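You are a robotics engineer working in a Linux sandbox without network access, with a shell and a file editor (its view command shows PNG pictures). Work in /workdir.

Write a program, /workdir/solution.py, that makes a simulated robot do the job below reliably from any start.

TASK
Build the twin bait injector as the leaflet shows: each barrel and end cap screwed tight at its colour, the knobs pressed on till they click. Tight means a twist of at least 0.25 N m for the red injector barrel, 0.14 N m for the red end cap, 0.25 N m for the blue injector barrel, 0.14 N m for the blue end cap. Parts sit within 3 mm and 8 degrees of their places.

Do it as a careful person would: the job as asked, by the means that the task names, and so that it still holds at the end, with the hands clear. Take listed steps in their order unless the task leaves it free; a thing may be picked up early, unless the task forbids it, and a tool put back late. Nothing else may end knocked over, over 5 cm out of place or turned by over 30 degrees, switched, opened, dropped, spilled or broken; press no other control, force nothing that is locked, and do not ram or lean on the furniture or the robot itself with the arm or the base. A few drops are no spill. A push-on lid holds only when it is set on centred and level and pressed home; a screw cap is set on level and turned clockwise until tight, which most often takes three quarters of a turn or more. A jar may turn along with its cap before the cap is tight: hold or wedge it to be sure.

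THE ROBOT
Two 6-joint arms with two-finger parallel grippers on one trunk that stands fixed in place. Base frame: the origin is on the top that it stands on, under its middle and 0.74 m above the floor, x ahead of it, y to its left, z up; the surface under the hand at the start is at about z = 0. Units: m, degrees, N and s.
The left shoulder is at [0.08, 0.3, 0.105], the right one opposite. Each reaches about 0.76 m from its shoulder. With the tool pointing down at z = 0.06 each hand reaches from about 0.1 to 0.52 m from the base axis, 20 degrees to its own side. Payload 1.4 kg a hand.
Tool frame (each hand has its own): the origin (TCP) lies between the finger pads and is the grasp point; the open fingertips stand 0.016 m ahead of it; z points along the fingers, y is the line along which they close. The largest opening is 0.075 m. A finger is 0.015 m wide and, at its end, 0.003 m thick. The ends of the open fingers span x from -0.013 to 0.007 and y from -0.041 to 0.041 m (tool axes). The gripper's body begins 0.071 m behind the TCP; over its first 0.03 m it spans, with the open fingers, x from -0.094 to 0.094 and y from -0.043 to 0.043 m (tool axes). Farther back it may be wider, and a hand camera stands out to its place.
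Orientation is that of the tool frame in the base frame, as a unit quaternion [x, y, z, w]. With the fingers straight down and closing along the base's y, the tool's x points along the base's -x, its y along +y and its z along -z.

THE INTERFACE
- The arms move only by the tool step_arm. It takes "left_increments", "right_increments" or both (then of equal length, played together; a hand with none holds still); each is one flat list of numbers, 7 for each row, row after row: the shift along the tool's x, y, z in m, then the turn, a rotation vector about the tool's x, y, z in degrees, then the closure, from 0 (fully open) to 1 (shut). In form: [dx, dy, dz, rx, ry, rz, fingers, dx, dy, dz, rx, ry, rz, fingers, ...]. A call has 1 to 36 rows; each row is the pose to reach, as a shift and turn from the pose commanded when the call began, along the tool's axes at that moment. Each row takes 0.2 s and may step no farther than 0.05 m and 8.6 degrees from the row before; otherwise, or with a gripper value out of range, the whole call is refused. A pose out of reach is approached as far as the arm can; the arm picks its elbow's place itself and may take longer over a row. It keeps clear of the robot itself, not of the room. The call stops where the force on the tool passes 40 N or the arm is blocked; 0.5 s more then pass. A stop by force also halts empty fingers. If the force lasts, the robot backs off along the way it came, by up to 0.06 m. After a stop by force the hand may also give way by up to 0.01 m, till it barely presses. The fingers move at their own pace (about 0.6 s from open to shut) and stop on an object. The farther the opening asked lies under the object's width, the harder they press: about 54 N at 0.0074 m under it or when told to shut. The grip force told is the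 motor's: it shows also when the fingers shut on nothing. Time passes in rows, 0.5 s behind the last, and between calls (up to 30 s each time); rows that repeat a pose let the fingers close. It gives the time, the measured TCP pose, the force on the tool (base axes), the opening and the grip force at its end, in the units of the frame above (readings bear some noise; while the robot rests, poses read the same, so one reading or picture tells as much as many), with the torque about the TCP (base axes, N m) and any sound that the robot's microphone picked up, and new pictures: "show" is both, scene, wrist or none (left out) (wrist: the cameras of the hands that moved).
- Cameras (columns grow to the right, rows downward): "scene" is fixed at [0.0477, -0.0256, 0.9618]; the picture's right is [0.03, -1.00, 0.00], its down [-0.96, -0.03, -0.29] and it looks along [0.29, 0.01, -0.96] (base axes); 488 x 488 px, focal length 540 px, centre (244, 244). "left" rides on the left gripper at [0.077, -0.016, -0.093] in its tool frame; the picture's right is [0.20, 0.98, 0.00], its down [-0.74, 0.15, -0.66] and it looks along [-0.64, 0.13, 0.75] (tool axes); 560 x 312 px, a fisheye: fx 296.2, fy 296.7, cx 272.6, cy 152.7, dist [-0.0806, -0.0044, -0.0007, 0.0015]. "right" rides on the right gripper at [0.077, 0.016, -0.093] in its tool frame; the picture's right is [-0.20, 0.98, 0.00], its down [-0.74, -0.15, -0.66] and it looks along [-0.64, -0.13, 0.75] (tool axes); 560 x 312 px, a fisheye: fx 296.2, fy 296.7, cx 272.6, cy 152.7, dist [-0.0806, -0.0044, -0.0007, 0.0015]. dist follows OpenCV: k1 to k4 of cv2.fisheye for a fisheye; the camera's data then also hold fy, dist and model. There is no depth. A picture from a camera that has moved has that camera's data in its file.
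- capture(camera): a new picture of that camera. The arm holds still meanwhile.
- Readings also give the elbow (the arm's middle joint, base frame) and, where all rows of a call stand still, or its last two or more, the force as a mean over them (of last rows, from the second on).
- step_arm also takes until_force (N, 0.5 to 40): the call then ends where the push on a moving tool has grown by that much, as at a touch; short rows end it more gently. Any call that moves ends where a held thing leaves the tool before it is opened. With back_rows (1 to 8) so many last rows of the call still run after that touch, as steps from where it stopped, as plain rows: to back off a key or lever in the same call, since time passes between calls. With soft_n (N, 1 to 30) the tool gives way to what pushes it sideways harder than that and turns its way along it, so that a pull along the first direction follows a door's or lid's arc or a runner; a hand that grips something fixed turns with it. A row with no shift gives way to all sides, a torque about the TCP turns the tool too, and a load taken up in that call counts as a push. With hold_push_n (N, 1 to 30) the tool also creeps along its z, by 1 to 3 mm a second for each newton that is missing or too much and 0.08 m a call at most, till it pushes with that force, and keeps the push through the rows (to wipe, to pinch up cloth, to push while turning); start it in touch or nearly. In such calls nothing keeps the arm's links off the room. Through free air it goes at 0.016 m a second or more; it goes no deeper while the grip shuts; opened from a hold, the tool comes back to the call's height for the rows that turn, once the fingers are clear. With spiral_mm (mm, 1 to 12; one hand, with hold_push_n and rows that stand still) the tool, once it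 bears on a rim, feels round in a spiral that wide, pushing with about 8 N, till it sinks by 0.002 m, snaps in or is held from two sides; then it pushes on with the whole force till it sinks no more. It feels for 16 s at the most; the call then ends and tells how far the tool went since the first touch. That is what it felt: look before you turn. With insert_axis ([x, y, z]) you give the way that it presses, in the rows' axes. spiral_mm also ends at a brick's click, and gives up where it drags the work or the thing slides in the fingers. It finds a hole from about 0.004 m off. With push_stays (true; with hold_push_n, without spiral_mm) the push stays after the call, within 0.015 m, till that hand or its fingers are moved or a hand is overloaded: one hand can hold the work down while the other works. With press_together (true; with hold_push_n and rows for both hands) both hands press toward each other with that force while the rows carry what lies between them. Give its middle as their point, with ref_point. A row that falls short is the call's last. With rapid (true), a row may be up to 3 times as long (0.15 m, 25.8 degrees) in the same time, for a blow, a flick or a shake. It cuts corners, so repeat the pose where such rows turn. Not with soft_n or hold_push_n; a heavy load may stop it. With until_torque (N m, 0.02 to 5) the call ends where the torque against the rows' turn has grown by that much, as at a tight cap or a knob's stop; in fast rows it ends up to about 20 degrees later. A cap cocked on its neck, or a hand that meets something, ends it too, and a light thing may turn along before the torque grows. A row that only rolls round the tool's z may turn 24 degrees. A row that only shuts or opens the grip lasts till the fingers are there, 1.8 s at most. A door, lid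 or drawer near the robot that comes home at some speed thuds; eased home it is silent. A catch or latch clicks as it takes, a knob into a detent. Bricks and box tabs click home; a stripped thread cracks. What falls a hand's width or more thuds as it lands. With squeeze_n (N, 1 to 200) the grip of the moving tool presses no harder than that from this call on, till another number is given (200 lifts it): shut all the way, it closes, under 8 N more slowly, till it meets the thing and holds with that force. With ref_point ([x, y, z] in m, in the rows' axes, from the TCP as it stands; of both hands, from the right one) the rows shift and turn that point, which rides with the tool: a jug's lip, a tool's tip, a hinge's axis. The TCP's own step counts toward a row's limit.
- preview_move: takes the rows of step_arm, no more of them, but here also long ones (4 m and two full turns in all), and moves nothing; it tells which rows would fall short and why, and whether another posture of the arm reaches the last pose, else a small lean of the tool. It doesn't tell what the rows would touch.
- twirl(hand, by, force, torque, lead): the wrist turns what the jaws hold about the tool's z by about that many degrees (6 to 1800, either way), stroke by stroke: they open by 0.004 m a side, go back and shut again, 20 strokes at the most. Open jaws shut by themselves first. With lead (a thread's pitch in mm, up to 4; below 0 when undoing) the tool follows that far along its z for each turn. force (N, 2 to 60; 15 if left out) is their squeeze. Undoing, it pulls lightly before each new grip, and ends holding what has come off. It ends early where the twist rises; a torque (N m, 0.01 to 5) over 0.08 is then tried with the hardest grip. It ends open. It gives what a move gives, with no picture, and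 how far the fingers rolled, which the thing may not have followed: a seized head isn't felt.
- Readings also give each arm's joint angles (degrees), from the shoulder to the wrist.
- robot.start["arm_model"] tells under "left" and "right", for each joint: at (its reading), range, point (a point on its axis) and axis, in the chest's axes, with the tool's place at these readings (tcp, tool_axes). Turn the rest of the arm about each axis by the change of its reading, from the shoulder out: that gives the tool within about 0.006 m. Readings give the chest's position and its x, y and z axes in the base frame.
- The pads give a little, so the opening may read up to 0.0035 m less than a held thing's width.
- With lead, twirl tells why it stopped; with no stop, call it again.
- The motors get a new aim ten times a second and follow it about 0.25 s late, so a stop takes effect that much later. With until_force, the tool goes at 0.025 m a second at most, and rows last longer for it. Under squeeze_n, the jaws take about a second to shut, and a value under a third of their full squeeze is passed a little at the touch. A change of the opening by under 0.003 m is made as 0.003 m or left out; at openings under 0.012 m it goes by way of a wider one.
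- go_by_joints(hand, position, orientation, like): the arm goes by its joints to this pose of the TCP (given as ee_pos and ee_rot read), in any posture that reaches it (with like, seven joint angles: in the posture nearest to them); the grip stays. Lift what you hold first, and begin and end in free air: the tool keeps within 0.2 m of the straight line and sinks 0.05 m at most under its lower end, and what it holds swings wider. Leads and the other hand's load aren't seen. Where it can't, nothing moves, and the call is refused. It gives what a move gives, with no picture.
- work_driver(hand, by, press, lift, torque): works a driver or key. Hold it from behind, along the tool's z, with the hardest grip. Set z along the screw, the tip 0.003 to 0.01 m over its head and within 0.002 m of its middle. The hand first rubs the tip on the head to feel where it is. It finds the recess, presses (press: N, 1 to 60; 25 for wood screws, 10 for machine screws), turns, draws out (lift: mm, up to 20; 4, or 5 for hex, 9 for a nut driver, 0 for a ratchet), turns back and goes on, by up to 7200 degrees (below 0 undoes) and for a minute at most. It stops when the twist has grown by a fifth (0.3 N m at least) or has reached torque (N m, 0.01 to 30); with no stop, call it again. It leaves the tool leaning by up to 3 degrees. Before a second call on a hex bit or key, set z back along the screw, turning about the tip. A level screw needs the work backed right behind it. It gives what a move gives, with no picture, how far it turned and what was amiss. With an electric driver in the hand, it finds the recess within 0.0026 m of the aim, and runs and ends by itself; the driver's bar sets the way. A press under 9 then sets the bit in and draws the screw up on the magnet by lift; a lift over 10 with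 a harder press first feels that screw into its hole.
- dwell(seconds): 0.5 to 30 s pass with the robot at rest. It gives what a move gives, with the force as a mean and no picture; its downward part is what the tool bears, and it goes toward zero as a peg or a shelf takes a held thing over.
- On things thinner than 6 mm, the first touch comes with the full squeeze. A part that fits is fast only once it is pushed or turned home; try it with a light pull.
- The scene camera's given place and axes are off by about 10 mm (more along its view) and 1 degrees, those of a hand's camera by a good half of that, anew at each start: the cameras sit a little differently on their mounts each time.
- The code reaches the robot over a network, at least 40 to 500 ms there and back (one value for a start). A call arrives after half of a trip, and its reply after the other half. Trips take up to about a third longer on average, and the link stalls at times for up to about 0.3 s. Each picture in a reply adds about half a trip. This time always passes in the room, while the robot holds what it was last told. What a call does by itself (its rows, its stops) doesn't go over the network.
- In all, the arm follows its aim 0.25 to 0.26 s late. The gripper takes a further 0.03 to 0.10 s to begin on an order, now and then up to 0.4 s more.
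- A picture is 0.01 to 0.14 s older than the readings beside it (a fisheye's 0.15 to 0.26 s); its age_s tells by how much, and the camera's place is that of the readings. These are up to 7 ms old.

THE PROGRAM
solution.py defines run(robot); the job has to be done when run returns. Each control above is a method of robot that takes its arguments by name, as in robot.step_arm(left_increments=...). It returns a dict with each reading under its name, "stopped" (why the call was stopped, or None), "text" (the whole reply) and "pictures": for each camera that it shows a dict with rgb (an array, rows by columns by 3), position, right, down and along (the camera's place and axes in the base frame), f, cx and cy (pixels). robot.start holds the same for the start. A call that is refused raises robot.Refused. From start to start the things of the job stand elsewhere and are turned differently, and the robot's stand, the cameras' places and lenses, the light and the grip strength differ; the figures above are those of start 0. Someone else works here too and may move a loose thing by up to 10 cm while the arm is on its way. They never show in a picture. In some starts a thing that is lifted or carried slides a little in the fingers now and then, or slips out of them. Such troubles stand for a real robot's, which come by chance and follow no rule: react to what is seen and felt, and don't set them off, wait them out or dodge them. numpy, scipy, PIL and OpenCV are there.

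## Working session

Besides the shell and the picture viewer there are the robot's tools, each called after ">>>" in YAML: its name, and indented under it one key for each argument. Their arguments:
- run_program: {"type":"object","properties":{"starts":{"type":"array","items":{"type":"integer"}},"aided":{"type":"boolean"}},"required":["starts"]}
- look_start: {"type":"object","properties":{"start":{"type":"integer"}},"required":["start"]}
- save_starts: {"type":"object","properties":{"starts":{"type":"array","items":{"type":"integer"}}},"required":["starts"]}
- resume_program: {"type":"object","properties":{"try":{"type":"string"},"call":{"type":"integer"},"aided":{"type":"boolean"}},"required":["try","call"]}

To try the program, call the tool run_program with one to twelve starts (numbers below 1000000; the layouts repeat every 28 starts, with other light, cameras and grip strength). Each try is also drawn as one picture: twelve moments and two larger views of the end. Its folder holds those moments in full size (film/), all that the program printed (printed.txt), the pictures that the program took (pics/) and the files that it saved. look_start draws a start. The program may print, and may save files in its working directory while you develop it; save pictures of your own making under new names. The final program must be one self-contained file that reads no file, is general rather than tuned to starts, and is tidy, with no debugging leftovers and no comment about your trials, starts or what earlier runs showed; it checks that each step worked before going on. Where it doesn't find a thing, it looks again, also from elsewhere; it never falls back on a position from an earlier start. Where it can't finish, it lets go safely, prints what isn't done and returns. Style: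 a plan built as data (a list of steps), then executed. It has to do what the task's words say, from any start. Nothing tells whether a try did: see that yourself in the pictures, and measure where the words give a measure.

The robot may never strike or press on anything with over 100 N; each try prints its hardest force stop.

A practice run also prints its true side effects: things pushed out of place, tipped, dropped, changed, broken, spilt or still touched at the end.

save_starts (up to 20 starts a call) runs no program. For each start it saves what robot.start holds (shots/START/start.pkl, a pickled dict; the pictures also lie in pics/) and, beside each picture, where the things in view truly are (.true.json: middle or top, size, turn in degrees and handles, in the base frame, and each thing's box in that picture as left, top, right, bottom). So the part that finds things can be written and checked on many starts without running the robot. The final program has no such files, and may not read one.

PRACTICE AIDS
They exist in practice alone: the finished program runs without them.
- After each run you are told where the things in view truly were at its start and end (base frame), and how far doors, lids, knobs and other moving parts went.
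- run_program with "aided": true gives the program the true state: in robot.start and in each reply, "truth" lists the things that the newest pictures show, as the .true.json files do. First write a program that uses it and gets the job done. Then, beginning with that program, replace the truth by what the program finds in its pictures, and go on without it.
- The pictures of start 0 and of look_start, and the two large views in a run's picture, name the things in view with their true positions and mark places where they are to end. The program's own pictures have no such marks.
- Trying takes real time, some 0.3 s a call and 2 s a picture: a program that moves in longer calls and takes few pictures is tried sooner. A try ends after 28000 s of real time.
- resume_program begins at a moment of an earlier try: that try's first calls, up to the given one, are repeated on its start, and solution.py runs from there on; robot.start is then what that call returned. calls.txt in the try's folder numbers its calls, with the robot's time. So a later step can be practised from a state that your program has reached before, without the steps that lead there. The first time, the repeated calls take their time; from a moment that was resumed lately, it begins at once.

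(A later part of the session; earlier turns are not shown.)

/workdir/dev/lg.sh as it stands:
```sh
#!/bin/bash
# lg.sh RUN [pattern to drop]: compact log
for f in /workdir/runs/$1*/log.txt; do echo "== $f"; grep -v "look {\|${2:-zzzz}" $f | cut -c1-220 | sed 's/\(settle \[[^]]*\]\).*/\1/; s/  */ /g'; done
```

View /workdir/v/a.png

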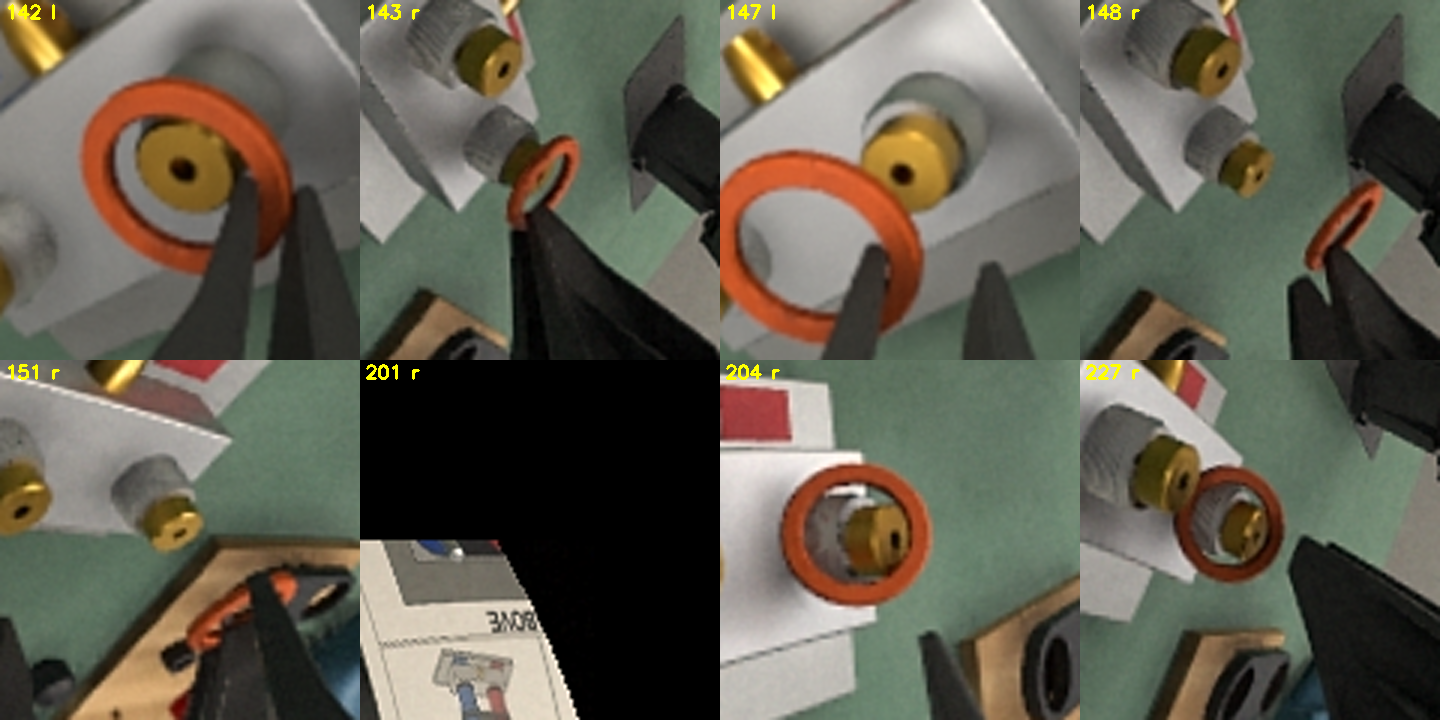

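```bash
cd /workdir; grep -l "ring" dev/e*.py dev/w*.py dev/x*.py | tr '\n' ' '; grep -h "ring" dev/e1[0-9].py dev/e2[0-9].py | grep -i "jaws\|squeeze\|open" | cut -c1-200 | head -14; for f in runs/06[47]*/log.txt; do awk '/ plan ring/{g=$0; sub(/.*\] \[/,"",g); first=1} /check ring/{ if(first){ t=$0; sub(/.*T., /,"",t); printf "%s | ", t; first=0}}' $f; done | sed 's/\[[-0-9]*, [-0-9]*, //g; s/\],//g; s/)//g'; echo; grep -h "levelled\|pressed" runs/067*/log.txt | wc -l; ls runs | head -70 | tr '\n' ' ' | cut -c1-900
```

```text
dev/e12.py dev/e13.py dev/e14.py dev/e15.py dev/e16.py dev/e17.py dev/e18.py dev/e19.py dev/e7.py dev/e9.py dev/x1.py         p = b.parts['ring at red']; b.locate(p); t = plan_transfer(b, p); a = t.arm; tool = t.start @ inv(t.grip); a.opening = t.opening
        p = b.parts['ring at red']; a = b.arms['left']; a.aim = a.q - SHOULDER * LAG; a.opening = 0
                T(a.settle, shift(z=16 - ring()[0][2] + (a.tool - tool)[2, 3] - 10) @ tool, .5, 4); L('  back'); T(a.jaws, 38)
        a.opening = 14; a.travel(a.joints(shift(z=35) @ t.start @ inv(t.grip)), b.obstacles()); b.look(a); home = 0; home = ring()[0]; side = -np.sign(t.grip[1, 3])
36 0 | 36 0 | 42 16 | 44 29 | 36 0 | 36 0 | 36 0 | 36 0 | 42 20 | 43 26 | 43 17 | 36 0 | 44 25 | 36 0 | 36 0 | 42 15 | 36 0 | 42 22 | 43 17 | 44 29 | 36 0 | 43 22 | 36 0 | 43 21 | 36 0 | 36 0 | 36 0 | 36 0 | 36 0 | 43 18 | 36 0 | 36 0 | 43 25 | 36 0 | 36 0 | 44 25 | 90 5 | 91 1 | 36 0 | 43 16 | 43 24 | 44 28 | 42 19 | 
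96
003_start24 004_start0 005_start24 006_start11 006_start16 006_start24 007_start0 008_start24 008_start5 009_start5 010_start5 011_start5 012_start12 012_start2 012_start5 013_start0 013_start13 013_start24 013_start3 014_start0 014_start24 014_start3 015_start0 015_start13 016_start0 016_start13 017_start0 017_start5 018_start11 018_start24 019_start24 020_start24 021_start24 022_start24 023_start24 024_start24 025_start24 026_start24 027_start24 028_start24 029_start24 030_start24 031_start24 032_start24 033_start24 034_start24 035_start24 036_start24 037_start24 038_start24 039_start24 040_start24 041_start24 042_start24 043_start24 044_start24 045_start24 046_start24 047_start24 048_start24 049_start24 050_start24 051_start24 052_start24 053_start24 054_start24 055_start24 056_start24 057_start1 057_start4 
```

```bash
cd /workdir; sed -n '1,30p' dev/e12.py | cut -c1-240; echo ----; sed -n '1,30p' dev/e13.py | cut -c1-240; for r in 019 020 021 022 023 024 025 026; do echo "== $r"; grep -v "look {\|settle" runs/${r}_*/log.txt | tail -7 | cut -c1-150; done 2>/dev/null | head -70;  grep -l "'T', \[[0-9-]*, [0-9-]*, 91\], 1" runs/06[47]*/log.txt
```

```text
def run(robot):
    B, b = resumed(robot, '018_start24', 122)
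    def T(f, *x, **k):
        try: f(*x, **k)
        except Failure as e: log('   STOP', str(e)[25:90])
    try:
        p = b.parts['ring at red']; b.locate(p); t = plan_transfer(b, p); a = t.arm; tool = t.start @ inv(t.grip); a.opening = t.opening
        a.travel(a.joints(shift(z=35) @ tool), b.obstacles()); b.look(a); a.glide(shift(z=6) @ tool, rest=0)
        def L(*x): r = a.reply; b.look(a); log(*x, a.width, r['left_grasp_force'], untwist(inv(tool) @ a.tool)[:3], truth_of('ring')[0][1:])
        a.settle(shift(z=-2) @ tool, .8, 4); T(a.jaws, 0, 1); L('grip')
        for k in range(8):
            T(a.play, [a.q - SHOULDER * (LAG + .45)] * 3); log('up', a.width, a.reply['left_grasp_force'], untwist(inv(tool) @ a.tool)[:3])
        L('lifted'); checkpoint(B, 'ring lifted')
        for op in (25, 28.1, 31.2, 34.3):
            T(a.jaws, op); L('open', op)
        T(a.glide, shift(z=50) @ tool); L('moved'); T(a.glide, shift(30, -30, 50) @ tool); L('moved'); T(a.settle, shift(30, -30, 50) @ tool, .1, 2); L('moved')
    except Exception: log(traceback.format_exc())
    save_shots(b)
----
def run(robot):
    B, b = resumed(robot, '018_start24', 122)
    def T(f, *x, **k):
        try: f(*x, **k); return True
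        except Failure as e: log('   STOP', str(e)[25:90])
    try:
      for name, variants in (('ring at red', (34.5, 33, 30)), ('ring at blue', (33, 35, 28))):
        p = b.parts[name]; b.locate(p); t = plan_transfer(b, p); a = t.arm; tool = t.start @ inv(t.grip); a.opening = t.opening
        def ring(): return min(truth_of('ring'), key=lambda r: norm(np.array(r[1][:2]) * 1000 - p.centre[:2]))[1:]
        def L(*x): r = a.reply; b.look(a); log(*x, a.width, r[a.name + '_grasp_force'], untwist(inv(tool) @ a.tool)[:3], ring())
        a.travel(a.joints(shift(z=35) @ tool), b.obstacles()); b.look(a)
        for op in variants:
            a.glide(shift(z=6) @ tool, rest=0)
            a.settle(shift(z=-4) @ tool, .8, 4); T(a.jaws, 39, 200); T(a.jaws, op); L('grip', op)
            for k in range(8):
                T(a.glide, shift(z=-2 + 2 * k) @ tool, step=1); L('up')
            T(a.glide, shift(z=30) @ tool, step=3); L('high')
            if ring()[0][2] > 0.035:
                T(a.glide, shift(30, -30, 50) @ tool); L('moved'); T(a.settle, shift(30, -30, 50) @ tool, .1, 2); L('moved')
                break
            if norm(np.array(ring()[0]) * 1000 - p.centre) > 9: break
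            T(a.jaws, 50)
        T(a.rise, 120)
    except Exception: log(traceback.format_exc())
    save_shots(b)
== 019
  File "solution.py", line 2038, in _pl
    q0, a0, t0 = self.q.copy(), self.aim.copy(), REC.t; _play(self, aims, **o)
                                                        ~~~~~^^^^^^^^^^^^^^^^^
  File "solution.py", line 971, in play
    raise Failure(f"the {self.name} arm was stopped: {self.reply['stopped']}")
<run_path>.Failure: the left arm was stopped: stopped in row 7 (left hand): the held thing left the tool; the commanded pose is now the measured one

== 020
  File "solution.py", line 2038, in _pl
    q0, a0, t0 = self.q.copy(), self.aim.copy(), REC.t; _play(self, aims, **o)
                                                        ~~~~~^^^^^^^^^^^^^^^^^
  File "solution.py", line 971, in play
    raise Failure(f"the {self.name} arm was stopped: {self.reply['stopped']}")
<run_path>.Failure: the left arm was stopped: stopped in row 2 (left hand): the held thing left the tool; the commanded pose is now the measured one

== 021
 152   353    4 sq 2 0.0 23.7 [ -0.52   0.33 -24.73]
 154   355    4 sq 4 0.0 23.5 [ -0.63   0.32 -24.83]
 156   356    4 sq 8 0.0 23.3 [ -0.9    0.34 -24.76]
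 158   358    4 open 30 30.0 0.1 [ -0.68   0.55 -24.81]
 159   358    4 [('seal ring', [0.274, 0.301, 0.023], 0)]
 160   360    4 open 34 33.8 0.0 [ -1.     0.63 -24.96]
 161   360    4 [('seal ring', [0.274, 0.301, 0.023], 0)]
== 022
 147   346    3 grip 4 35.3 3.7 [ 0.52  0.48 -3.74] 
 148   347    3    harder 4 35.0 15.1 [ 0.45  0.49 -3.75] 
 152   354    3 grip 5 35.3 3.2 [ 0.12 -0.2  -5.14] 
 153   355    3    harder 5 35.0 14.3 [ 0.04 -0.19 -5.15] 
 157   362    3 grip 6 35.3 2.6 [-0.41  0.14 -6.25] 
 158   364    3    harder 6 34.6 14.5 [-0.26  0.02 -6.23] 
 160   365    3 [('seal ring', [0.275, 0.302, 0.025], 5)]
== 023
 133   326    3 Traceback (most recent call last):
  File "solution.py", line 2055, in run
                                                                                   ~~~~~~^^^^^^^^^^^^^^^^^^^^^^^^^^^^^^^^^^^^^^^^^^^
  File "solution.py", line 1567, in view
    raise Failure("no free view")
<run_path>.Failure: no free view

== 024
 127   308    2 inspect ring at red 2 0.83 0 [269.89 301.43  21.39] 0.29 36.02
 137   332    4 grip 35.3 6.5 [ 0.23  0.35 -1.49] [-3.6, 0.8, 0.4] ([0.274, 0.302, 0.023], 0)
 139   335    4 up 35.3 6.6 [-0.85  0.52 -3.79] [-0.3, -0.1, -0.7] ([0.275, 0.302, 0.024], 0)
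 141   337    4 up 35.3 6.0 [-1.33  0.25 -5.26] [1.6, -0.7, 0.5] ([0.275, 0.302, 0.024], 2)
 143   340    4 up 22.0 2.3 [-2.05  0.84 -8.04] [1.5, -1.3, 0.2] ([0.274, 0.302, 0.026], 1)
 145   342    4 up 22.0 2.2 [-2.63  0.66 -9.88] [1.6, -0.4, 0.0] ([0.275, 0.302, 0.028], 1)
 147   344    4 up 22.0 2.2 [ -3.41   0.51 -11.75] [1.6, 0.9, -0.5] ([0.276, 0.302, 0.03], 1)
== 025
 144   336    4 open 25 25.1 0.0 [ -6.97  -1.75 -16.26] ([0.281, 0.324, 0.037], 12)
 146   338    4 open 28.1 28.1 0.0 [ -6.96  -1.76 -16.3 ] ([0.281, 0.325, 0.037], 12)
 148   339    4 open 31.2 31.2 0.1 [ -7.03  -1.77 -16.28] ([0.282, 0.324, 0.02], 22)
 150   341    4 open 34.3 33.8 0.2 [ -7.02  -1.78 -16.32] ([0.282, 0.324, 0.02], 22)
 152   344    5 moved 33.8 0.0 [  1.62  -0.73 -48.94] ([0.282, 0.324, 0.02], 22)
 154   347    5 moved 33.8 0.2 [-29.07 -30.44 -49.03] ([0.282, 0.324, 0.02], 22)
 157   354    5 moved 33.8 0.2 [-29.85 -31.15 -50.7 ] ([0.282, 0.324, 0.02], 22)
== 026
 280   551   11 up 29.6 19.4 [ 0.67 -0.35  2.23] ([0.236, -0.294, 0.025], 2)
 282   555   11 up 29.6 19.0 [ 0.56 -0.48  1.7 ] ([0.236, -0.294, 0.025], 2)
 284   560   12 up 29.6 18.7 [-0.2  -0.82  0.34] ([0.236, -0.295, 0.026], 2)
 286   564   12 up 29.6 18.7 [-0.13 -0.71 -0.33] ([0.237, -0.295, 0.027], 2)
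 288   569   12 up 29.6 19.2 [-0.67 -0.92 -2.92] ([0.238, -0.295, 0.029], 1)
 289   573   12    STOP : stopped in row 15 (right hand): the held thing left the tool; t
 290   573   12 high 33.1 0.1 [ -1.5   -0.01 -31.99] ([0.24, -0.296, 0.024], 8)
runs/067_start96/log.txt
```

```bash
cd /workdir; dev/lg.sh 067_start96 "guides\|settle" | awk '/STEP fit ring/{p=1} /STEP fit red barrel/{p=0} p' | cut -c1-125; awk '$1>=150 && $1<=158' runs/067_start95/calls.txt; for f in runs/06[47]*/log.txt; do awk '/ plan ring/{first=1} /gripped/{g=$5} / held /{h=$0} /check ring/{ if(first){ t=$0; sub(/.*T., /,"",t); sub(/.*\], /,"",t); c=$0; sub(/[^[]*\[/,"",c); sub(/\].*/,"",c); print g, t, c; first=0}}' $f; done | sort -k2 -n | awk '{printf "%s:%s ",$1,$2}'
```

```text
 161 377 54 STEP fit ring at red
 166 389 55 inspect ring at red 2 0.8 0 [311.19 265.67 21.1 ] 0.68 78.25
 166 389 55 plan ring at red left 1.86 True [207.77 -44.22 58.2 ] [ 0.5 13.63 21.63 0. -178.46 -23.49]
 168 394 55 take ring at red 0.82 [0. 0. 0.] [ 0.42 0.39 -0.4 ]
 172 403 55 gripped 5.8 12.5 6.6 [ 0. -0. 0. -0. -0. 30.02]
 175 407 55 held 0.63 [ 1.98 0.4 2.01 12.8 -2.51 1.12]
 180 418 56 held 0.71 [-1.64 -0.29 1.58 -1.71 0.71 -0.12]
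 184 423 56 held 0.71 [-0.23 0.42 0.34 0.17 -0.01 0.02]
 197 455 58 check ring at red 0.33 [-0.04 -0.54 -1.76 -0.38 1.13 -0. ] ('T', [218, -41, 91], 1)
 200 462 61 check ring at red 0.59 [-1.68 0.65 6.2 14.49 -3.49 -0.12] ('T', [214, -45, 43], 24)
 208 485 62 pressed [-0.09 -0.89 3.55]
 209 487 62 pressed [-0.95 -0.34 2.36]
 210 489 62 pressed [-0.51 -1.24 -0.96]
 213 492 63 check ring at red 0.8 [ 0.69 0.01 6.82 1.72 -20.5 -0.26] ('T', [213, -44, 42], 17)
 216 496 64 check ring at red 0.74 [ 0.67 -0.01 6.85 1.9 -20.3 -0.13] ('T', [213, -44, 42], 17)
 224 520 66 levelled [ 0.15 0.1 -0.68]
 225 522 66 levelled [ 0.51 0.35 -2.8 ]
 226 524 66 levelled [ 0.65 0.27 -2.92]
 228 527 66 pressed [ 0.18 1.47 -10.64]
 229 529 66 pressed [ -0.12 1.33 -12.29]
 230 531 66 pressed [ -0.06 1.3 -12.47]
 233 535 66 check ring at red 0.76 [-0.26 0.49 0.47 -0.54 2.47 0.01] ('T', [213, -44, 36], 0)
 234 539 67 CHECKPOINT 234 fit ring at red 242
 234 539 67 STEP fit ring at blue
 239 551 68 inspect ring at blue 2 0.83 0 [ 325.14 -313.38 20.33] 0.4 118.8
 239 551 69 plan ring at blue right 1.85 True [207.29 24.91 58.2 ] [ 0.5 13.63 21.63 0. -178.46 -23.49]
 241 556 69 take ring at blue 0.79 [-0. 0. 0.] [-0.16 0.31 -0.52]
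 246 568 69 gripped 6.1 12.8 6.6 [-0. 0. 0. 0. 0. 29.98]
 249 573 69 held 0.82 [ 1.13 -0.91 2.73 8.61 -7.44 -0.55]
 254 585 70 held 0.68 [ 0. 0.24 0.73 -0.11 0.11 0.01]
 258 590 71 held 0.7 [ 0.05 0.25 0.92 -0.45 0.88 0.07]
 263 598 71 check ring at blue 0.82 [-0.02 0.1 0.23 -1.97 -2.05 0.01] ('T', [212, 25, 36], 0)
 264 604 71 CHECKPOINT 264 fit ring at blue 242
150 368.2 s step_arm
151 368.5 s capture
152 373.8 s step_arm
153 375.2 s step_arm
154 376.5 s step_arm
155 377.9 s step_arm
156 382.2 s step_arm
157 386.1 s step_arm
158 387.1 s go_by_joints
5.9:0) 5.9:0) 5.9:0) 5.9:0) 6.0:0) 6.0:0) 6.1:0) 6.1:0) 6.1:0) 6.1:0) 6.1:0) 6.1:0) 6.1:0) 6.1:0) 6.1:0) 6.1:0) 6.1:0) 6.2:0) 6.2:0) 6.3:0) 6.3:0) 6.3:0) 5.8:1) 6.0:5) 5.9:15) 6.0:16) 6.1:16) 6.1:17) 6.2:17) 6.0:18) 6.0:19) 6.1:20) 6.1:21) 6.1:22) 6.3:22) 6.1:24) 5.9:25) 6.0:25) 6.1:25) 6.2:26) 6.0:28) 6.0:29) 6.1:29) 
```

```bash
cd /workdir; wc -l src/*.py; cat dev/build.sh; cat dev/rec.py; cat dev/x5.py
```

```text
   202 src/a_geo.py
   188 src/b_shapes.py
   232 src/c_vision.py
   163 src/d_calib.py
   129 src/e_find.py
    63 src/f_room.py
   279 src/g_arm.py
   193 src/h_parts.py
   308 src/i_bench.py
   221 src/j_grips.py
   119 src/k_skills.py
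   468 src/l_builder.py
    71 src/m_plan.py
  2636 total
#!/bin/bash
# build.sh [dev files...]: src modules + the given dev files -> solution.py
cd /workdir; cat src/[a-y]_*.py "$@" > solution.py; python3 -c "import ast;ast.parse(open('solution.py').read())" && wc -l solution.py


# ---- development only: logging
import pickle, time, traceback
np.set_printoptions(precision=2, suppress=True, linewidth=200)
_logf = None
class TooLong(BaseException): pass
class Rec:
    def __init__(s, r): s.r, s.start, s.Refused, s.n, s.t, s.truth = r, r.start, r.Refused, 0, r.start['time'], {}
    def __getattr__(s, name):
        def call(**kw):
            if s.t > 4300: raise TooLong()
            o = getattr(s.r, name)(**kw); s.n += 1; s.t = o.get('time', s.t); s.last = o
            return o
        return call
REC = None; SHOTS = []
def log(*a):
    global _logf
    if _logf is None: _logf = open('log.txt', 'w')
    print('%4d %5.0f %4.0f' % (REC.n, REC.t, time.process_time()), *[np.round(x, 2) if isinstance(x, (float, np.floating)) else x for x in a], file=_logf, flush=True)
_picture = Arm.picture
def _pic(self):
    s = _picture(self); s.truth = REC.last.get('truth'); s.n = REC.n; s.tag = TAG[0]; SHOTS.append(s)
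    for k in range(max(len(SHOTS) - 32, 0), len(SHOTS) - 22):
        if not isinstance(SHOTS[k], dict): SHOTS[k] = _light(SHOTS[k])
    for o in SHOTS[-22:-6]:
        if o not in BENCH[0].overview: o.layers = {}
    return s
def _light(s): return s if isinstance(s, dict) else {k: v for k, v in s.__dict__.items() if k not in ('layers', 'shares', 'raw', 'mask')}
Arm.picture = _pic
TAG = ['']
def save_shots(bench, extra=None):
    L = [_light(s) for s in SHOTS]
    c = bench.calibration
    pickle.dump(dict(shots=L, cal=(c.state, c.covariance, c.known), fixed=[p for _, p in bench.fixed], extra=extra), open('shots.pkl', 'wb'))
import os, copyreg
def checkpoint(B, label):
    b = B.bench; c = b.calibration
    arms = {n: {k: (v.name if k == 'held' and v else v) for k, v in a.__dict__.items() if k not in ('robot', 'calibration', 'reply', 'mate')} for n, a in b.arms.items()}
    parts = {n: {k: v for k, v in p.__dict__.items() if k not in ('kind', 'seat', 'home')} for n, p in b.parts.items()}
    pickle.dump(dict(cal=(c.state, c.covariance, c.known), arms=arms, parts=parts, fixed=b.fixed[-1][1], clutter=b.clutter[::CELL, ::CELL].astype(np.float16), label=label), open('ck_%d.pkl' % REC.n, 'wb'))
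    import resource; log('CHECKPOINT', REC.n, label, resource.getrusage(0).ru_maxrss // 1024)
def restore(B, run, n):
    import glob
    D = pickle.load(open(glob.glob('/workdir/runs/%s*/ck_%d.pkl' % (run, n))[0], 'rb')); b = B.bench; c = b.calibration; REC.n = n
    c.state, c.covariance, c.known = D['cal']; b.fixed = [(MAST, np.eye(4)), (LEAFLET, D['fixed'])]; b.clutter = D['clutter'].astype(np.float32); b.surveyed, b.sweeps = True, 2
    if b.clutter.shape != tuple(EXTENT): b.clutter = np.kron(b.clutter, np.ones((CELL, CELL), np.float32))
    for k, d in D['parts'].items(): d.pop('guides', 0); b.parts[k].__dict__.update(d)
    for k, d in D['arms'].items():
        b.arms[k].__dict__.update(d); b.arms[k].held = b.parts[d['held']] if d['held'] else None
def truth_of(part):
    key = {'insert': 'insert', 'ring': 'seal', 'barrel': 'injector barrel', 'brace': 'brace', 'rod': 'plunger', 'cap': 'end cap', 'link': 'link bar', 'knob': 'knob'}[part.kind.name]
    L = [t for s in SHOTS[-2:] for t in s.truth or [] if key in t['name'] and 'size' in t]
    if not L or part.pose is None: return ''
    t = min(L, key=lambda t: norm(np.array(t['centre']) * 1000 - part.centre)); return 'T', [round(v * 1000) for v in t['centre']], t['tilt']
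BENCH = [None]
_init = Bench.__init__
def _bi(self, robot): _init(self, robot); BENCH[0] = self
Bench.__init__ = _bi
_run = run
def run(robot):
    global REC
    REC = Rec(robot)
    try: _run(REC)
    except TooLong: log('TROUBLE too long')
    finally: save_shots(BENCH[0])
def go_on(robot, run, n, last=None):
    B, b = resumed(robot, run, n); import glob
    label = pickle.load(open(glob.glob('/workdir/runs/%s*/ck_%d.pkl' % (run, n))[0], 'rb'))['label']; T = [title(s) for s in PLAN]
    try: log('undone', execute(PLAN[T.index(label) + 1:T.index(last) + 1 if last else None], B))
    finally: save_shots(b)
MOVES = []
_play = Arm.play
def _pl(self, aims, **o):
    q0, a0, t0 = self.q.copy(), self.aim.copy(), REC.t; _play(self, aims, **o)
    if self.reply.get('heard'): log('   heard', self.reply['heard'])
Arm.play = _pl
def save_moves(): pickle.dump(MOVES, open('moves.pkl', 'wb'))
def resumed(robot, run, n):
    global REC
    REC = Rec(robot); B = Builder(REC); restore(B, run, n)
    for a in B.bench.arms.values(): a.read(robot.start)
    return B, B.bench
def T(f, *x, **k):
    try: f(*x, **k); return True
    except Failure as e: log('   STOP', str(e)[:75])
def at(robot, run, ck, n):
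    B, b = resumed(robot, run, ck); REC.n = n
    for a in b.arms.values(): a.aim, a.tracked, a.opening = a.q.copy(), False, a.width
    return B, b
def run(robot):
    B, b = at(robot, '064_start64', 63, 176); b.parts['insert at red'].handled = True
    try:
        for a in b.arms.values(): a.retrack()
        B.recover(); log(execute(PLAN[2:4], B))
    finally: save_shots(b)
```

```bash
cd /workdir; cat src/l_builder.py
```

```text
class Builder:
    """The skills that the plan's steps call on."""

    def __init__(self, robot):
        self.bench = Bench(robot)

    def look_around(self):
        self.bench.wake()
        self.bench.survey()

    def block_moves(self):
        """Ways to carry the block to a handy place with room around it, or else nearer to one; the best first."""
        bench = self.bench
        obstacles, start = bench.obstacles("block"), bench.calibration.pose_of("block")
        handy = [(x, y, yaw) for x in (198, 210, 222) for y in range(-45, 46, 15) for yaw in (-102, -90, -78, 78, 90, 102)]
        nearer = [start + (x, y, yaw) for x in (-110, -80, -50) for y in (-40, 0, 40) for yaw in (-30, 0, 30)]
        for goals in np.array(handy, float), np.array(nearer):
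            poses = shift(*goals[:, :2].T) @ rz(goals[:, 2])
            cells = ((apply(poses, BLOCK_SKIN)[..., :2] - CORNER) // CELL).astype(int)
            room = obstacles.distances(1)[cells[..., 0], cells[..., 1]].min(1)
            turns = wrap(goals[:, 2] - start[2])
            merits = (np.minimum(room, 60) / 12 - np.abs(goals[:, 0] - 212) / 30 - np.abs(goals[:, 1]) / 25
                      - np.abs(np.abs(wrap(goals[:, 2])) - 90) / 30 - np.abs(turns) / 90 - (wrap(goals[:, 2]) > 0))
            order = np.argsort(-merits)
            for k in order[room[order] > 12][:60]:
                for height in (24, 45, 70):
                    share = np.linspace(0, 1, int(max(norm(goals[k, :2] - start[:2]) / 12, abs(turns[k]) / 5)) + 4)
                    x, y, yaw = (start + np.outer((1 - np.cos(np.pi * share)) / 2, [*goals[k, :2] - start[:2], turns[k]])).T
                    way = shift(x, y, height) @ rz(yaw)
                    if obstacles.clearance(apply(way, BLOCK_SKIN), 14).min() < 7:
                        continue
                    for grip, arm in product(BLOCK_GRIPS, bench.arms_for(start)):
                        q = arm.joints(np.concatenate([[bench.block], way, [poses[k]]]) @ grip)
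                        if (joint_room(q).min() > 5 and q[:, 2].min() > 35
                                and arm.room(q, hand_cloud(arm.side, 66), obstacles, 8).min() >= 7):
                            yield arm, grip, way

    def move_block(self, arm, grip, way):
        bench, calibration = self.bench, self.bench.calibration
        way = inv(bench.block) @ way
        bench.use(arm).opening = 66
        arm.hover(bench.block @ grip, 60, bench.obstacles())
        self.watch_block(arm)
        arm.glide(shift(z=6) @ bench.block @ grip, rest=0)
        arm.settle(bench.block @ grip, 1.5, 2)
        arm.jaws(0, 200)
        if abs(arm.width - BLOCK_WIDTH) > 5:
            raise Failure("the block was not gripped")
        tools, held = bench.block @ way @ grip, inv(arm.tool) @ bench.block
        lift = shift(z=np.linspace(-way[0, 2, 3], 0, 8))
        carried = np.concatenate([lift @ tools[0], tools, lift[::-1] @ tools[-1], np.repeat(lift[:1] @ tools[-1], 4, 0)])
        bearing = np.interp(np.arange(len(carried)), [-1, 3, len(carried) - 6, len(carried) - 1], [0, 1, 1, 0])
        try:
            arm.follow(arm.joints(carried), force=BLOCK_WEIGHT * np.outer(bearing, UP))
        except Failure:
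            arm.glide(shift(z=grip[2, 3] - arm.tool[2, 3]) @ arm.tool, step=5)
            raise
        finally:
            pose = arm.tool @ held
            calibration.set_landmark("block", *pose[:2, 3], heading(pose[:3, 0]), (5, 5, 3))
        log("  set down", calibration.pose_of("block"))
        arm.jaws(66)
        arm.rise(90)
        bench.view(arm, apply(bench.block, BLOCK.centre), 220, but=["block"])
        self.watch_block(arm)

    def bring_block(self):
        """Sets the block down where both arms can work on it."""
        for _ in range(3):
            if block_is_handy(*self.bench.calibration.pose_of("block")):
                return
            move = next(self.block_moves(), None)
            if move is None:
                break
            log("block", move[0].name, untwist(move[1]), self.bench.calibration.pose_of("block"), untwist(move[2][-1]))
            self.move_block(*move)
        raise Failure("the block could not be brought to a handy place")

    def watch_block(self, arm):
        """Makes sure that the block is where it is thought to be, with the other hand's help if need be."""
        bench = self.bench
        shot = bench.look(arm)
        if not shot.shows("block"):
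            shot = bench.view(arm.mate, apply(bench.block, BLOCK.centre), 220, but=["block", *bench.parts.values()], slant=55)
            bench.use(arm)
        if not shot.shows("block"):
            raise Failure("the block is not where it was")

    def take(self, part, transfer):
        bench, kind, arm = self.bench, part.kind, self.bench.use(transfer.arm)
        tool, planned, arm.opening = transfer.start @ inv(transfer.grip), part.pose, transfer.opening
        top = apply(part.pose, kind.rim)[:, 2].max()
        arm.hover(tool, max(top + 32 - tool[2, 3], 30), bench.obstacles())
        if not bench.confirm(part, [bench.look(arm)], (2, 2, 0.8, 1, 1, 2), (6, 3, 2, 1.5)):
            raise Failure(f"the {part.name} is not where it was")
        part.pose = kind.levelled(part.pose)
        log("take", part.name, part.score, untwist(kind.motion(planned, part.pose))[3:], part.centre - apply(planned, kind.shape.centre))
        tool = kind.motion(planned, part.pose) @ tool
        (self.pinch_wall if kind.name == "ring" else self.grasp)(arm, part, tool)
        log("  gripped", arm.width, arm.force, transfer.width, untwist(inv(transfer.grip) @ arm.grip))
        if not -5 < arm.width - transfer.width < 3 or arm.force < 1:
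            raise Failure(f"the {part.name} was not gripped")
        arm.held, arm.held_width, part.handled = part, arm.width, True
        if kind.name == "ring":
            arm.hoist(4)
        self.lift_out(arm)
        self.watch_held(arm, [bench.look(arm)])

    def lift_out(self, arm):
        """Lifts the held part off whatever it stands on or sits in."""
        part = arm.held
        place = (inv(self.bench.seat(part)) @ arm.tool @ arm.grip)[:3, 3]
        engaged = HANDLING[part.kind.name].entry + 12 - place[2] if norm(place[:2]) < 15 else 0
        arm.rise(arm.tool[2, 3] + max(engaged, 35), step=6, rest=4)

    def grasp(self, arm, part, tool):
        arm.glide(shift(z=6) @ tool, step=6, rest=0)
        arm.settle(tool, 1.0, 4)
        arm.grip = between_fingers(inv(arm.tool) @ part.pose, part.kind)
        arm.jaws(0, HANDLING[part.kind.name].squeeze)

    def pinch_wall(self, arm, part, tool):
        """Lowers the fingers astride a ring's wall till they touch down, and closes them on it."""
        arm.glide(shift(z=9) @ tool, step=6, rest=0)
        arm.settle(tool, 0.7, 6, 3)
        arm.dip(5.5)
        arm.grip = inv(tool) @ part.pose
        arm.jaws(RING_WALL - 2.1, HANDLING["ring"].squeeze)

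    def watch_held(self, arm, shots):
        """Measures how the held part sits in the fingers."""
        part, tool = arm.held, arm.tool
        doubt = (1.5, 0.7, 2, 4, 4, 0.5) if part.kind.name == "ring" else (1.3, 0.5, 1.3, 0.5, 2.5, 0.5)
        others = self.bench.things(part) + arm.hand()
        pose, share = refit_pose(part.kind.shape, tool @ arm.grip, shots, others, doubt, tool[:3, :3])
        if share < 0.55 and len(shots) > 1:
            alone = refit_pose(part.kind.shape, tool @ arm.grip, shots[:1], others, doubt, tool[:3, :3])
            pose, share = alone if alone[1] > share + 0.1 else (pose, share)
        log("  held", share, untwist(inv(arm.grip) @ inv(tool) @ pose))
        if share < 0.4:
            raise Failure(f"the {part.name} is not seen in the fingers")
        part.pose, arm.grip = pose, inv(tool) @ pose

    def carry(self, arm, station):
        """Brings the held part over a station; gives the pose for it there and the opening to let it go with."""
        width = arm.width + 1
        for higher in (0, 2, 4):
            raised = station.moved_to(shift(z=higher) @ station.pose)
            _, pose, opening = raised.best(arm.grip, width, raised.promise(arm.grip[None], np.array([width]))[0], 0.3)
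            if pose is not None:
                above = shift(z=station.rise - higher) @ pose @ inv(arm.grip)
                arm.hover(above, 15, station.obstacles, rest=0)
                arm.glide(above, step=5)
                return pose, opening
        raise NoWay(f"the {arm.held.name} cannot be set down with this grip")

    def let_go(self, arm, opening):
        part, part.pose = arm.held, arm.tool @ arm.grip
        arm.jaws(opening)
        arm.held = None
        arm.rise(max(arm.tool[2, 3], apply(part.pose, part.kind.rim)[:, 2].max()) + 32, step=6, rest=4)

    def set_down(self, arm, station):
        pose, opening = self.carry(arm, station)
        with suppress(Failure):
            self.watch_held(arm, [self.bench.look(arm)])
        arm.glide(shift(z=6) @ pose @ inv(arm.grip), step=5)
        arm.glide(shift(z=-1.5) @ pose @ inv(arm.grip), step=2, push=1)
        arm.held.brought = False
        self.let_go(arm, opening)

    def sight(self, arm, part, height=None):
        """Pictures of a part at the block from both hands, brought in line with the parts that it goes onto.

        With a height, the free hand first finds a place from which it sees the part so far above its seat.
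        """
        bench, watcher = self.bench, arm.mate
        shots = [bench.look(arm)]
        if height is not None:
            ends = apply(bench.seat(part), [[x * (not part.kind.round), 0, height] for x in (-BOSS_X, BOSS_X)])
            guides = [bench.parts[name] for group in part.guides[:1] for name in group]
            with suppress(NoWay):
                shots.append(bench.view(watcher, ends[np.argmax(ends[:, 1] * watcher.side)], 190, shots, [part, *guides], 65,
                                        (-70, -45, -20, 20)))
        if len(shots) < 2:
            shots.append(bench.look(watcher))
        if shots[1].askew and not shots[0].askew:
            log("  (askew)", shots[1].shares)
            shots.pop()
        if not any([self.align(shot, part) or shot.shows("block") for shot in shots]):
            raise Failure("the block is not where it was")
        return shots

    def align(self, shot, part):
        """Corrects the place of a shot's camera by the first group of the part's guides that it shows; true if it shows one."""
        bench = self.bench
        hands = [shape for arm in bench.arms.values() for shape in arm.hand()]
        for group in part.guides:
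            guides = [bench.parts[name] for name in group if bench.parts[name].pose is not None]
            fits = [fit_pose(guide.kind.shape, guide.pose, [shot], bench.things(guide) + hands,
                             (0.8, 0.8, 0.5, 0.2, 0.2, 0.1), (3, 2, 1.5), slack=0.01) for guide in guides]
            errors = [pose[:3, 3] - guide.pose[:3, 3] for guide, (pose, share) in zip(guides, fits) if share > 0.4]
            log("  guides", np.array([share for _, share in fits]), errors, round(shot.shares.get("block", 0), 2))
            if errors:
                shot.settle(*shift(*-np.mean(errors, 0)) @ np.array([shot.tool, shot.camera]))
                return True
        return False

    def line_up(self, arm, station):
        """Brings the held part over its seat and measures its grip; gives the descent and the opening to let go with."""
        part = arm.held
        pose, opening = self.carry(arm, station)
        descent = Descent(self.bench, arm, pose)
        self.watch_held(arm, self.sight(arm, part, HANDLING[part.kind.name].entry + 8))
        return descent, opening

    def pass_gate(self, descent, gate):
        """Lowers the held part through a tight fit by sight; where it lands on the rim, it tries around."""
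        arm, play = descent.arm, HANDLING[descent.part.kind.name].play
        arm.glide(descent.tool(gate + 8), step=4, rest=0)
        for attempt in range(10):
            descent.settle(gate, 1.0, 1, 3.5)
            self.watch_held(arm, self.sight(arm, descent.part))
            descent.aside = apply(rz(137 * attempt), [play * np.clip(attempt - 1, 0, 4) ** 0.5, 0, 0])[:2]
            descent.settle(gate, 0.45 * play, 7, 3.5)
            arm.dip(descent.height - gate + 5, arm.grip[:3, 3])
            log("  dipped", gate, descent.height - gate, untwist(inv(descent.tool(descent.height)) @ arm.tool))
            if descent.height < gate - 2.5:
                return
            self.bench.calibration.loosen("block", (0.3, 0.3, 0.2))
        raise Failure(f"the {descent.part.name} does not go into its place")

    def insert(self, descent):
        handling = HANDLING[descent.part.kind.name]
        if handling.entry > handling.gates[0]:
            descent.settle(handling.entry, 1.5, 3, 4)
        for gate in handling.gates:
            self.pass_gate(descent, gate)
        descent.arm.glide(descent.tool(handling.drop), step=3, push=1)
        log("  lowered", descent.height - handling.drop, untwist(inv(descent.tool(descent.height)) @ descent.arm.tool))
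        if not descent.part.kind.round and descent.height > 2.8:
            raise Failure(f"the {descent.part.name} jams on its way down")

    def press_home(self, descent):
        """Presses the held part down ever harder; true once it is heard to click."""
        arm, clicked = descent.arm, False
        arm.jaws(0, 200)
        for force in (6, 12, 16, 20, 24, 28, 32):
            arm.follow([arm.joints(descent.tool(descent.height - 1))], rest=3, force=-force * UP)
            clicked = any(sound in arm.reply.get("heard", "") for sound in ("snap", "click"))
            log("  press", force, descent.height, arm.reply.get("heard"))
            if clicked:
                break
        arm.play([arm.q + arm.loading(arm.q, 0 * UP)] * 3)
        return clicked

    def hang(self, descent):
        """Centres a ring over its boss, as low as the finger inside it clears the insert."""
        arm = descent.arm

        def lowest():
            return INSERT_TOP + 2.8 - apply(descent.tool(0), FINGERTIPS)[2]

        arm.glide(descent.tool(lowest() + 7), step=4, rest=0)
        descent.settle(lowest() + 2, 1.0, 1, 0)
        self.watch_held(arm, self.sight(arm, descent.part))
        descent.settle(lowest(), 0.4, 9, 0)

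    def seated(self, part, arm, proud=0.0):
        """Whether the part is seen on its seat, at most so much too high; where it is seen is noted."""
        bench, seen, least, fitted = self.bench, None, 0.45, None
        bench.calibration.loosen("block", (0.5, 0.5, 0.3))
        for height in (None, part.kind.shape.centre[2]):
            part.fitted, part.pose = part.seat @ shift(z=proud), bench.seat(part) @ shift(z=proud)
            try:
                shots = self.sight(arm, part, height)
            except Failure:
                if height is None:
                    continue
                raise
            hands = arm.hand() + arm.mate.hand()
            pose, share = refit_pose(part.kind.shape, part.pose, shots, bench.things(part) + hands, (0.7, 0.7, 2, 3, 3, 1))
            off = inv(bench.seat(part)) @ pose
            log("check", part.name, share, untwist(off), truth_of(part))
            if share > least:
                seen, least = pose, max(share - 0.1, 0.45)
                upright = norm(off[:2, 2]) < max(0.08, 2 / part.kind.shape.radius)
                if upright and norm(off[:2, 3]) < 2.5 and -2 < off[2, 3] < proud + 1.7:
                    fitted = part.seat @ shift(z=np.clip(off[2, 3], 0, proud))
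                    break
        part.fitted, part.pose = fitted, seen
        bench.use(arm)
        return fitted is not None

    def press_ring(self, arm, part):
        """Pushes a ring that sits askew on its boss down, with the fingers astride the boss; true once it is seated.

        A ring that still lies over the top of the boss is first pressed level, with the fingers on that top.
        """
        bench = self.bench
        for attempt in range(3):
            if part.pose is None or norm(part.centre[:2] - bench.seat(part)[:2, 3]) > 5:
                break
            on_top = attempt > 0 or apply(part.pose, part.kind.rim)[:, 2].max() > BOSS_TOP + 3
            tools = (shift(*bench.seat(part)[:2, 3], BOSS_TOP + 17 + 3 * on_top)
                     @ rz(heading(part.pose[:3, 2]) + np.array([90, -90, 60, -60, 120, -120])) @ DOWN)
            tool, arm.opening = tools[np.argmax(joint_room(arm.joints(tools)) > 4)], 23 if on_top else 28
            arm.hover(tool, 20, bench.obstacles(part))
            self.sight(arm, part, 15)
            tool[:2, 3] = bench.seat(part)[:2, 3]
            arm.settle(tool, 0.5, 6, 5)
            if on_top:
                for _ in range(3):
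                    arm.dip(4)
                    log("   levelled", (arm.tool - tool)[:3, 3])
                arm.jaws(28.5)
            for _ in range(3):
                arm.dip(5)
                log("   pressed", (arm.tool - tool)[:3, 3])
            arm.rise(INSERT_TOP + 35, step=6, rest=4)
            if self.seated(part, arm):
                return True
        return False

    def best_thread(self, part):
        """The way of turning a part that gives the longest strokes."""
        threads = []
        for arm in self.bench.arms_for(part.centre):
            with suppress(NoWay):
                threads.append(Thread(self.bench, arm, part))
        if not threads:
            raise NoWay(f"no hand has room to turn the {part.name}")
        return max(threads, key=lambda thread: thread.last - thread.first + 0.8 * part.centre[1] * thread.arm.side)

    def screw(self, name, twist):
        """Turns a part clockwise, stroke by stroke, until it withstands the twist."""
        bench, part, turned, tight = self.bench, self.bench.parts[name], 0, False
        thread = self.best_thread(part)
        arm = bench.use(thread.arm)
        log("screw", part.name, arm.name, thread.first, thread.last, thread.easiest)
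        arm.opening = thread.width + 11
        arm.hover(thread.tools(thread.first), thread.hover, bench.obstacles())
        self.watch_block(arm)
        arm.glide(arm.raised(thread.tools(thread.first), 28), step=6, rest=0)
        arm.glide(thread.tools(thread.first), step=5)
        while turned < 1800 and not tight:
            thread.grip(thread.first, 25)
            free = thread.stroke()
            turned += max(thread.roll - thread.first, 30)
            log("  stroke", free, thread.roll, turned, untwist(inv(thread.tools(thread.roll)) @ arm.tool))
            thread.release()
            if not free:
                thread.grip(thread.easiest, 200)
                tight = thread.tighten(twist)
                arm.play([arm.q] * 2)
                thread.release()
        arm.rise(arm.tool[2, 3] + thread.hover, step=6, rest=4)
        if not (self.seated(part, arm) and tight):
            raise Failure(f"the {name} is not screwed home")

    def fetch(self, part, in_sight):
        """Gets a part into a hand in a grip that serves to fit it; gives the transfer."""
        for attempt in range(6):
            if attempt or not in_sight:
                self.bench.locate(part)
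            try:
                transfer = plan_transfer(self.bench, part)
            except NoWay:
                self.make_room(part)
                continue
            log("plan", part.name, transfer.arm.name, transfer.merit, transfer.sink.watch, transfer.sink.pose[:3, 3], untwist(transfer.grip))
            self.take(part, transfer)
            if transfer.sink.watch:
                return transfer
            self.set_down(transfer.arm, transfer.sink)
        raise Failure(f"the {part.name} could not be taken the right way")

    def make_room(self, part):
        """Moves the loose part that crowds this one most to a free place."""
        def crowding(other):
            rim = apply(other.pose, other.kind.rim)
            return np.max(rim[:, 2] / (norm(rim[:, :2] - part.centre[:2]) + 20))

        others = [other for other in self.bench.parts.values()
                  if other is not part and other.pose is not None and other.fitted is None and crowding(other) > 0.35]
        for other in sorted(others, key=crowding, reverse=True):
            log("make room", other.name, crowding(other))
            with suppress(NoWay):
                self.bench.locate(other)
                transfer = plan_transfer(self.bench, other, to_seat=False)
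                break
        else:
            raise NoWay(f"no grip was found for the {part.name}")
        self.take(other, transfer)
        self.set_down(transfer.arm, transfer.sink)

    def look_at_seat(self, part):
        """Looks whether an earlier try has left a part on its seat."""
        bench, seat = self.bench, self.bench.seat(part)
        arm = bench.use(bench.arms_for(seat[:3, 3])[0])
        bench.view(arm, apply(seat, part.kind.shape.centre), 170, but=[part], heights=(0, -40))
        return self.seated(part, arm, HANDLING[part.kind.name].proud) or part.kind.name == "ring" and self.press_ring(arm, part)

    def fit(self, name):
        """Puts a part on its seat."""
        part, perched = self.bench.parts[name], False
        if part.brought:
            elsewhere = part.pose
            if self.look_at_seat(part):
                return
            perched = part.pose is not None
            part.pose = part.pose if perched else elsewhere
        transfer = self.fetch(part, perched and self.bench.setbacks % 3 > 0)
        part.brought = True
        arm, kind = transfer.arm, part.kind.name
        descent, opening = self.line_up(arm, transfer.sink)
        (self.hang if kind == "ring" else self.insert)(descent)
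        clicked = kind == "knob" and self.press_home(descent)
        self.let_go(arm, opening)
        if self.seated(part, arm, HANDLING[kind].proud) or clicked and self.seated(part, arm, 2):
            return
        if kind == "ring" and self.press_ring(arm, part):
            return
        if kind == "ring" and part.pose is None:
            self.catch_clinging(arm, part)
        raise Failure(f"the {name} does not sit in its place")

    def catch_clinging(self, arm, part):
        """A ring that is nowhere near its seat may still cling to a finger."""
        arm.jaws(RING_WALL - 2.1, HANDLING["ring"].squeeze)
        if arm.still_holds():
            arm.held, part.pose = part, arm.tool @ arm.grip

    def put_aside(self, arm):
        """Sets the held part down on the bare table."""
        part, obstacles = arm.held, self.bench.obstacles(beside=arm.mate)
        for tilt in (0, 90, 180):
            for spot in free_spots(arm, obstacles, 3):
                for way in range(0, 360, 45 if tilt == 90 else 360 if part.kind.round else 60):
                    slack = 15 if tilt == 90 else HANDLING[part.kind.name].slack
                    with suppress(NoWay):
                        return self.set_down(arm, Station(arm, part.kind, resting(part.kind, spot, way, tilt), obstacles, slack=slack))
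        raise NoWay(f"no place was found for the {part.name}")

    def clear_hands(self):
        """Empties the hands safely and takes them away from the work, the less engaged one first."""
        bench = self.bench
        for arm in sorted(bench.arms.values(), key=lambda arm: (arm.held is not None, -norm(arm.tool[:3, 3] - bench.block[:3, 3]))):
            if arm.held and not arm.still_holds():
                arm.held.pose, arm.held = None, None
            if arm.held:
                self.lift_out(arm)
                self.put_aside(arm)
            elif np.abs(arm.aim - mirrored(PARK, arm.side)).max() > 3:
                arm.jaws(max(arm.opening, arm.width + 10))
                arm.rise(min(arm.tool[2, 3] + 70, 215), step=6, rest=4)
            bench.park(arm)

    def recover(self):
        """Starts afresh after a mishap."""
        self.clear_hands()
        for arm in self.bench.arms.values():
            arm.tracked = False
            arm.retrack()
        if self.bench.surveyed:
            self.bench.resurvey()
```

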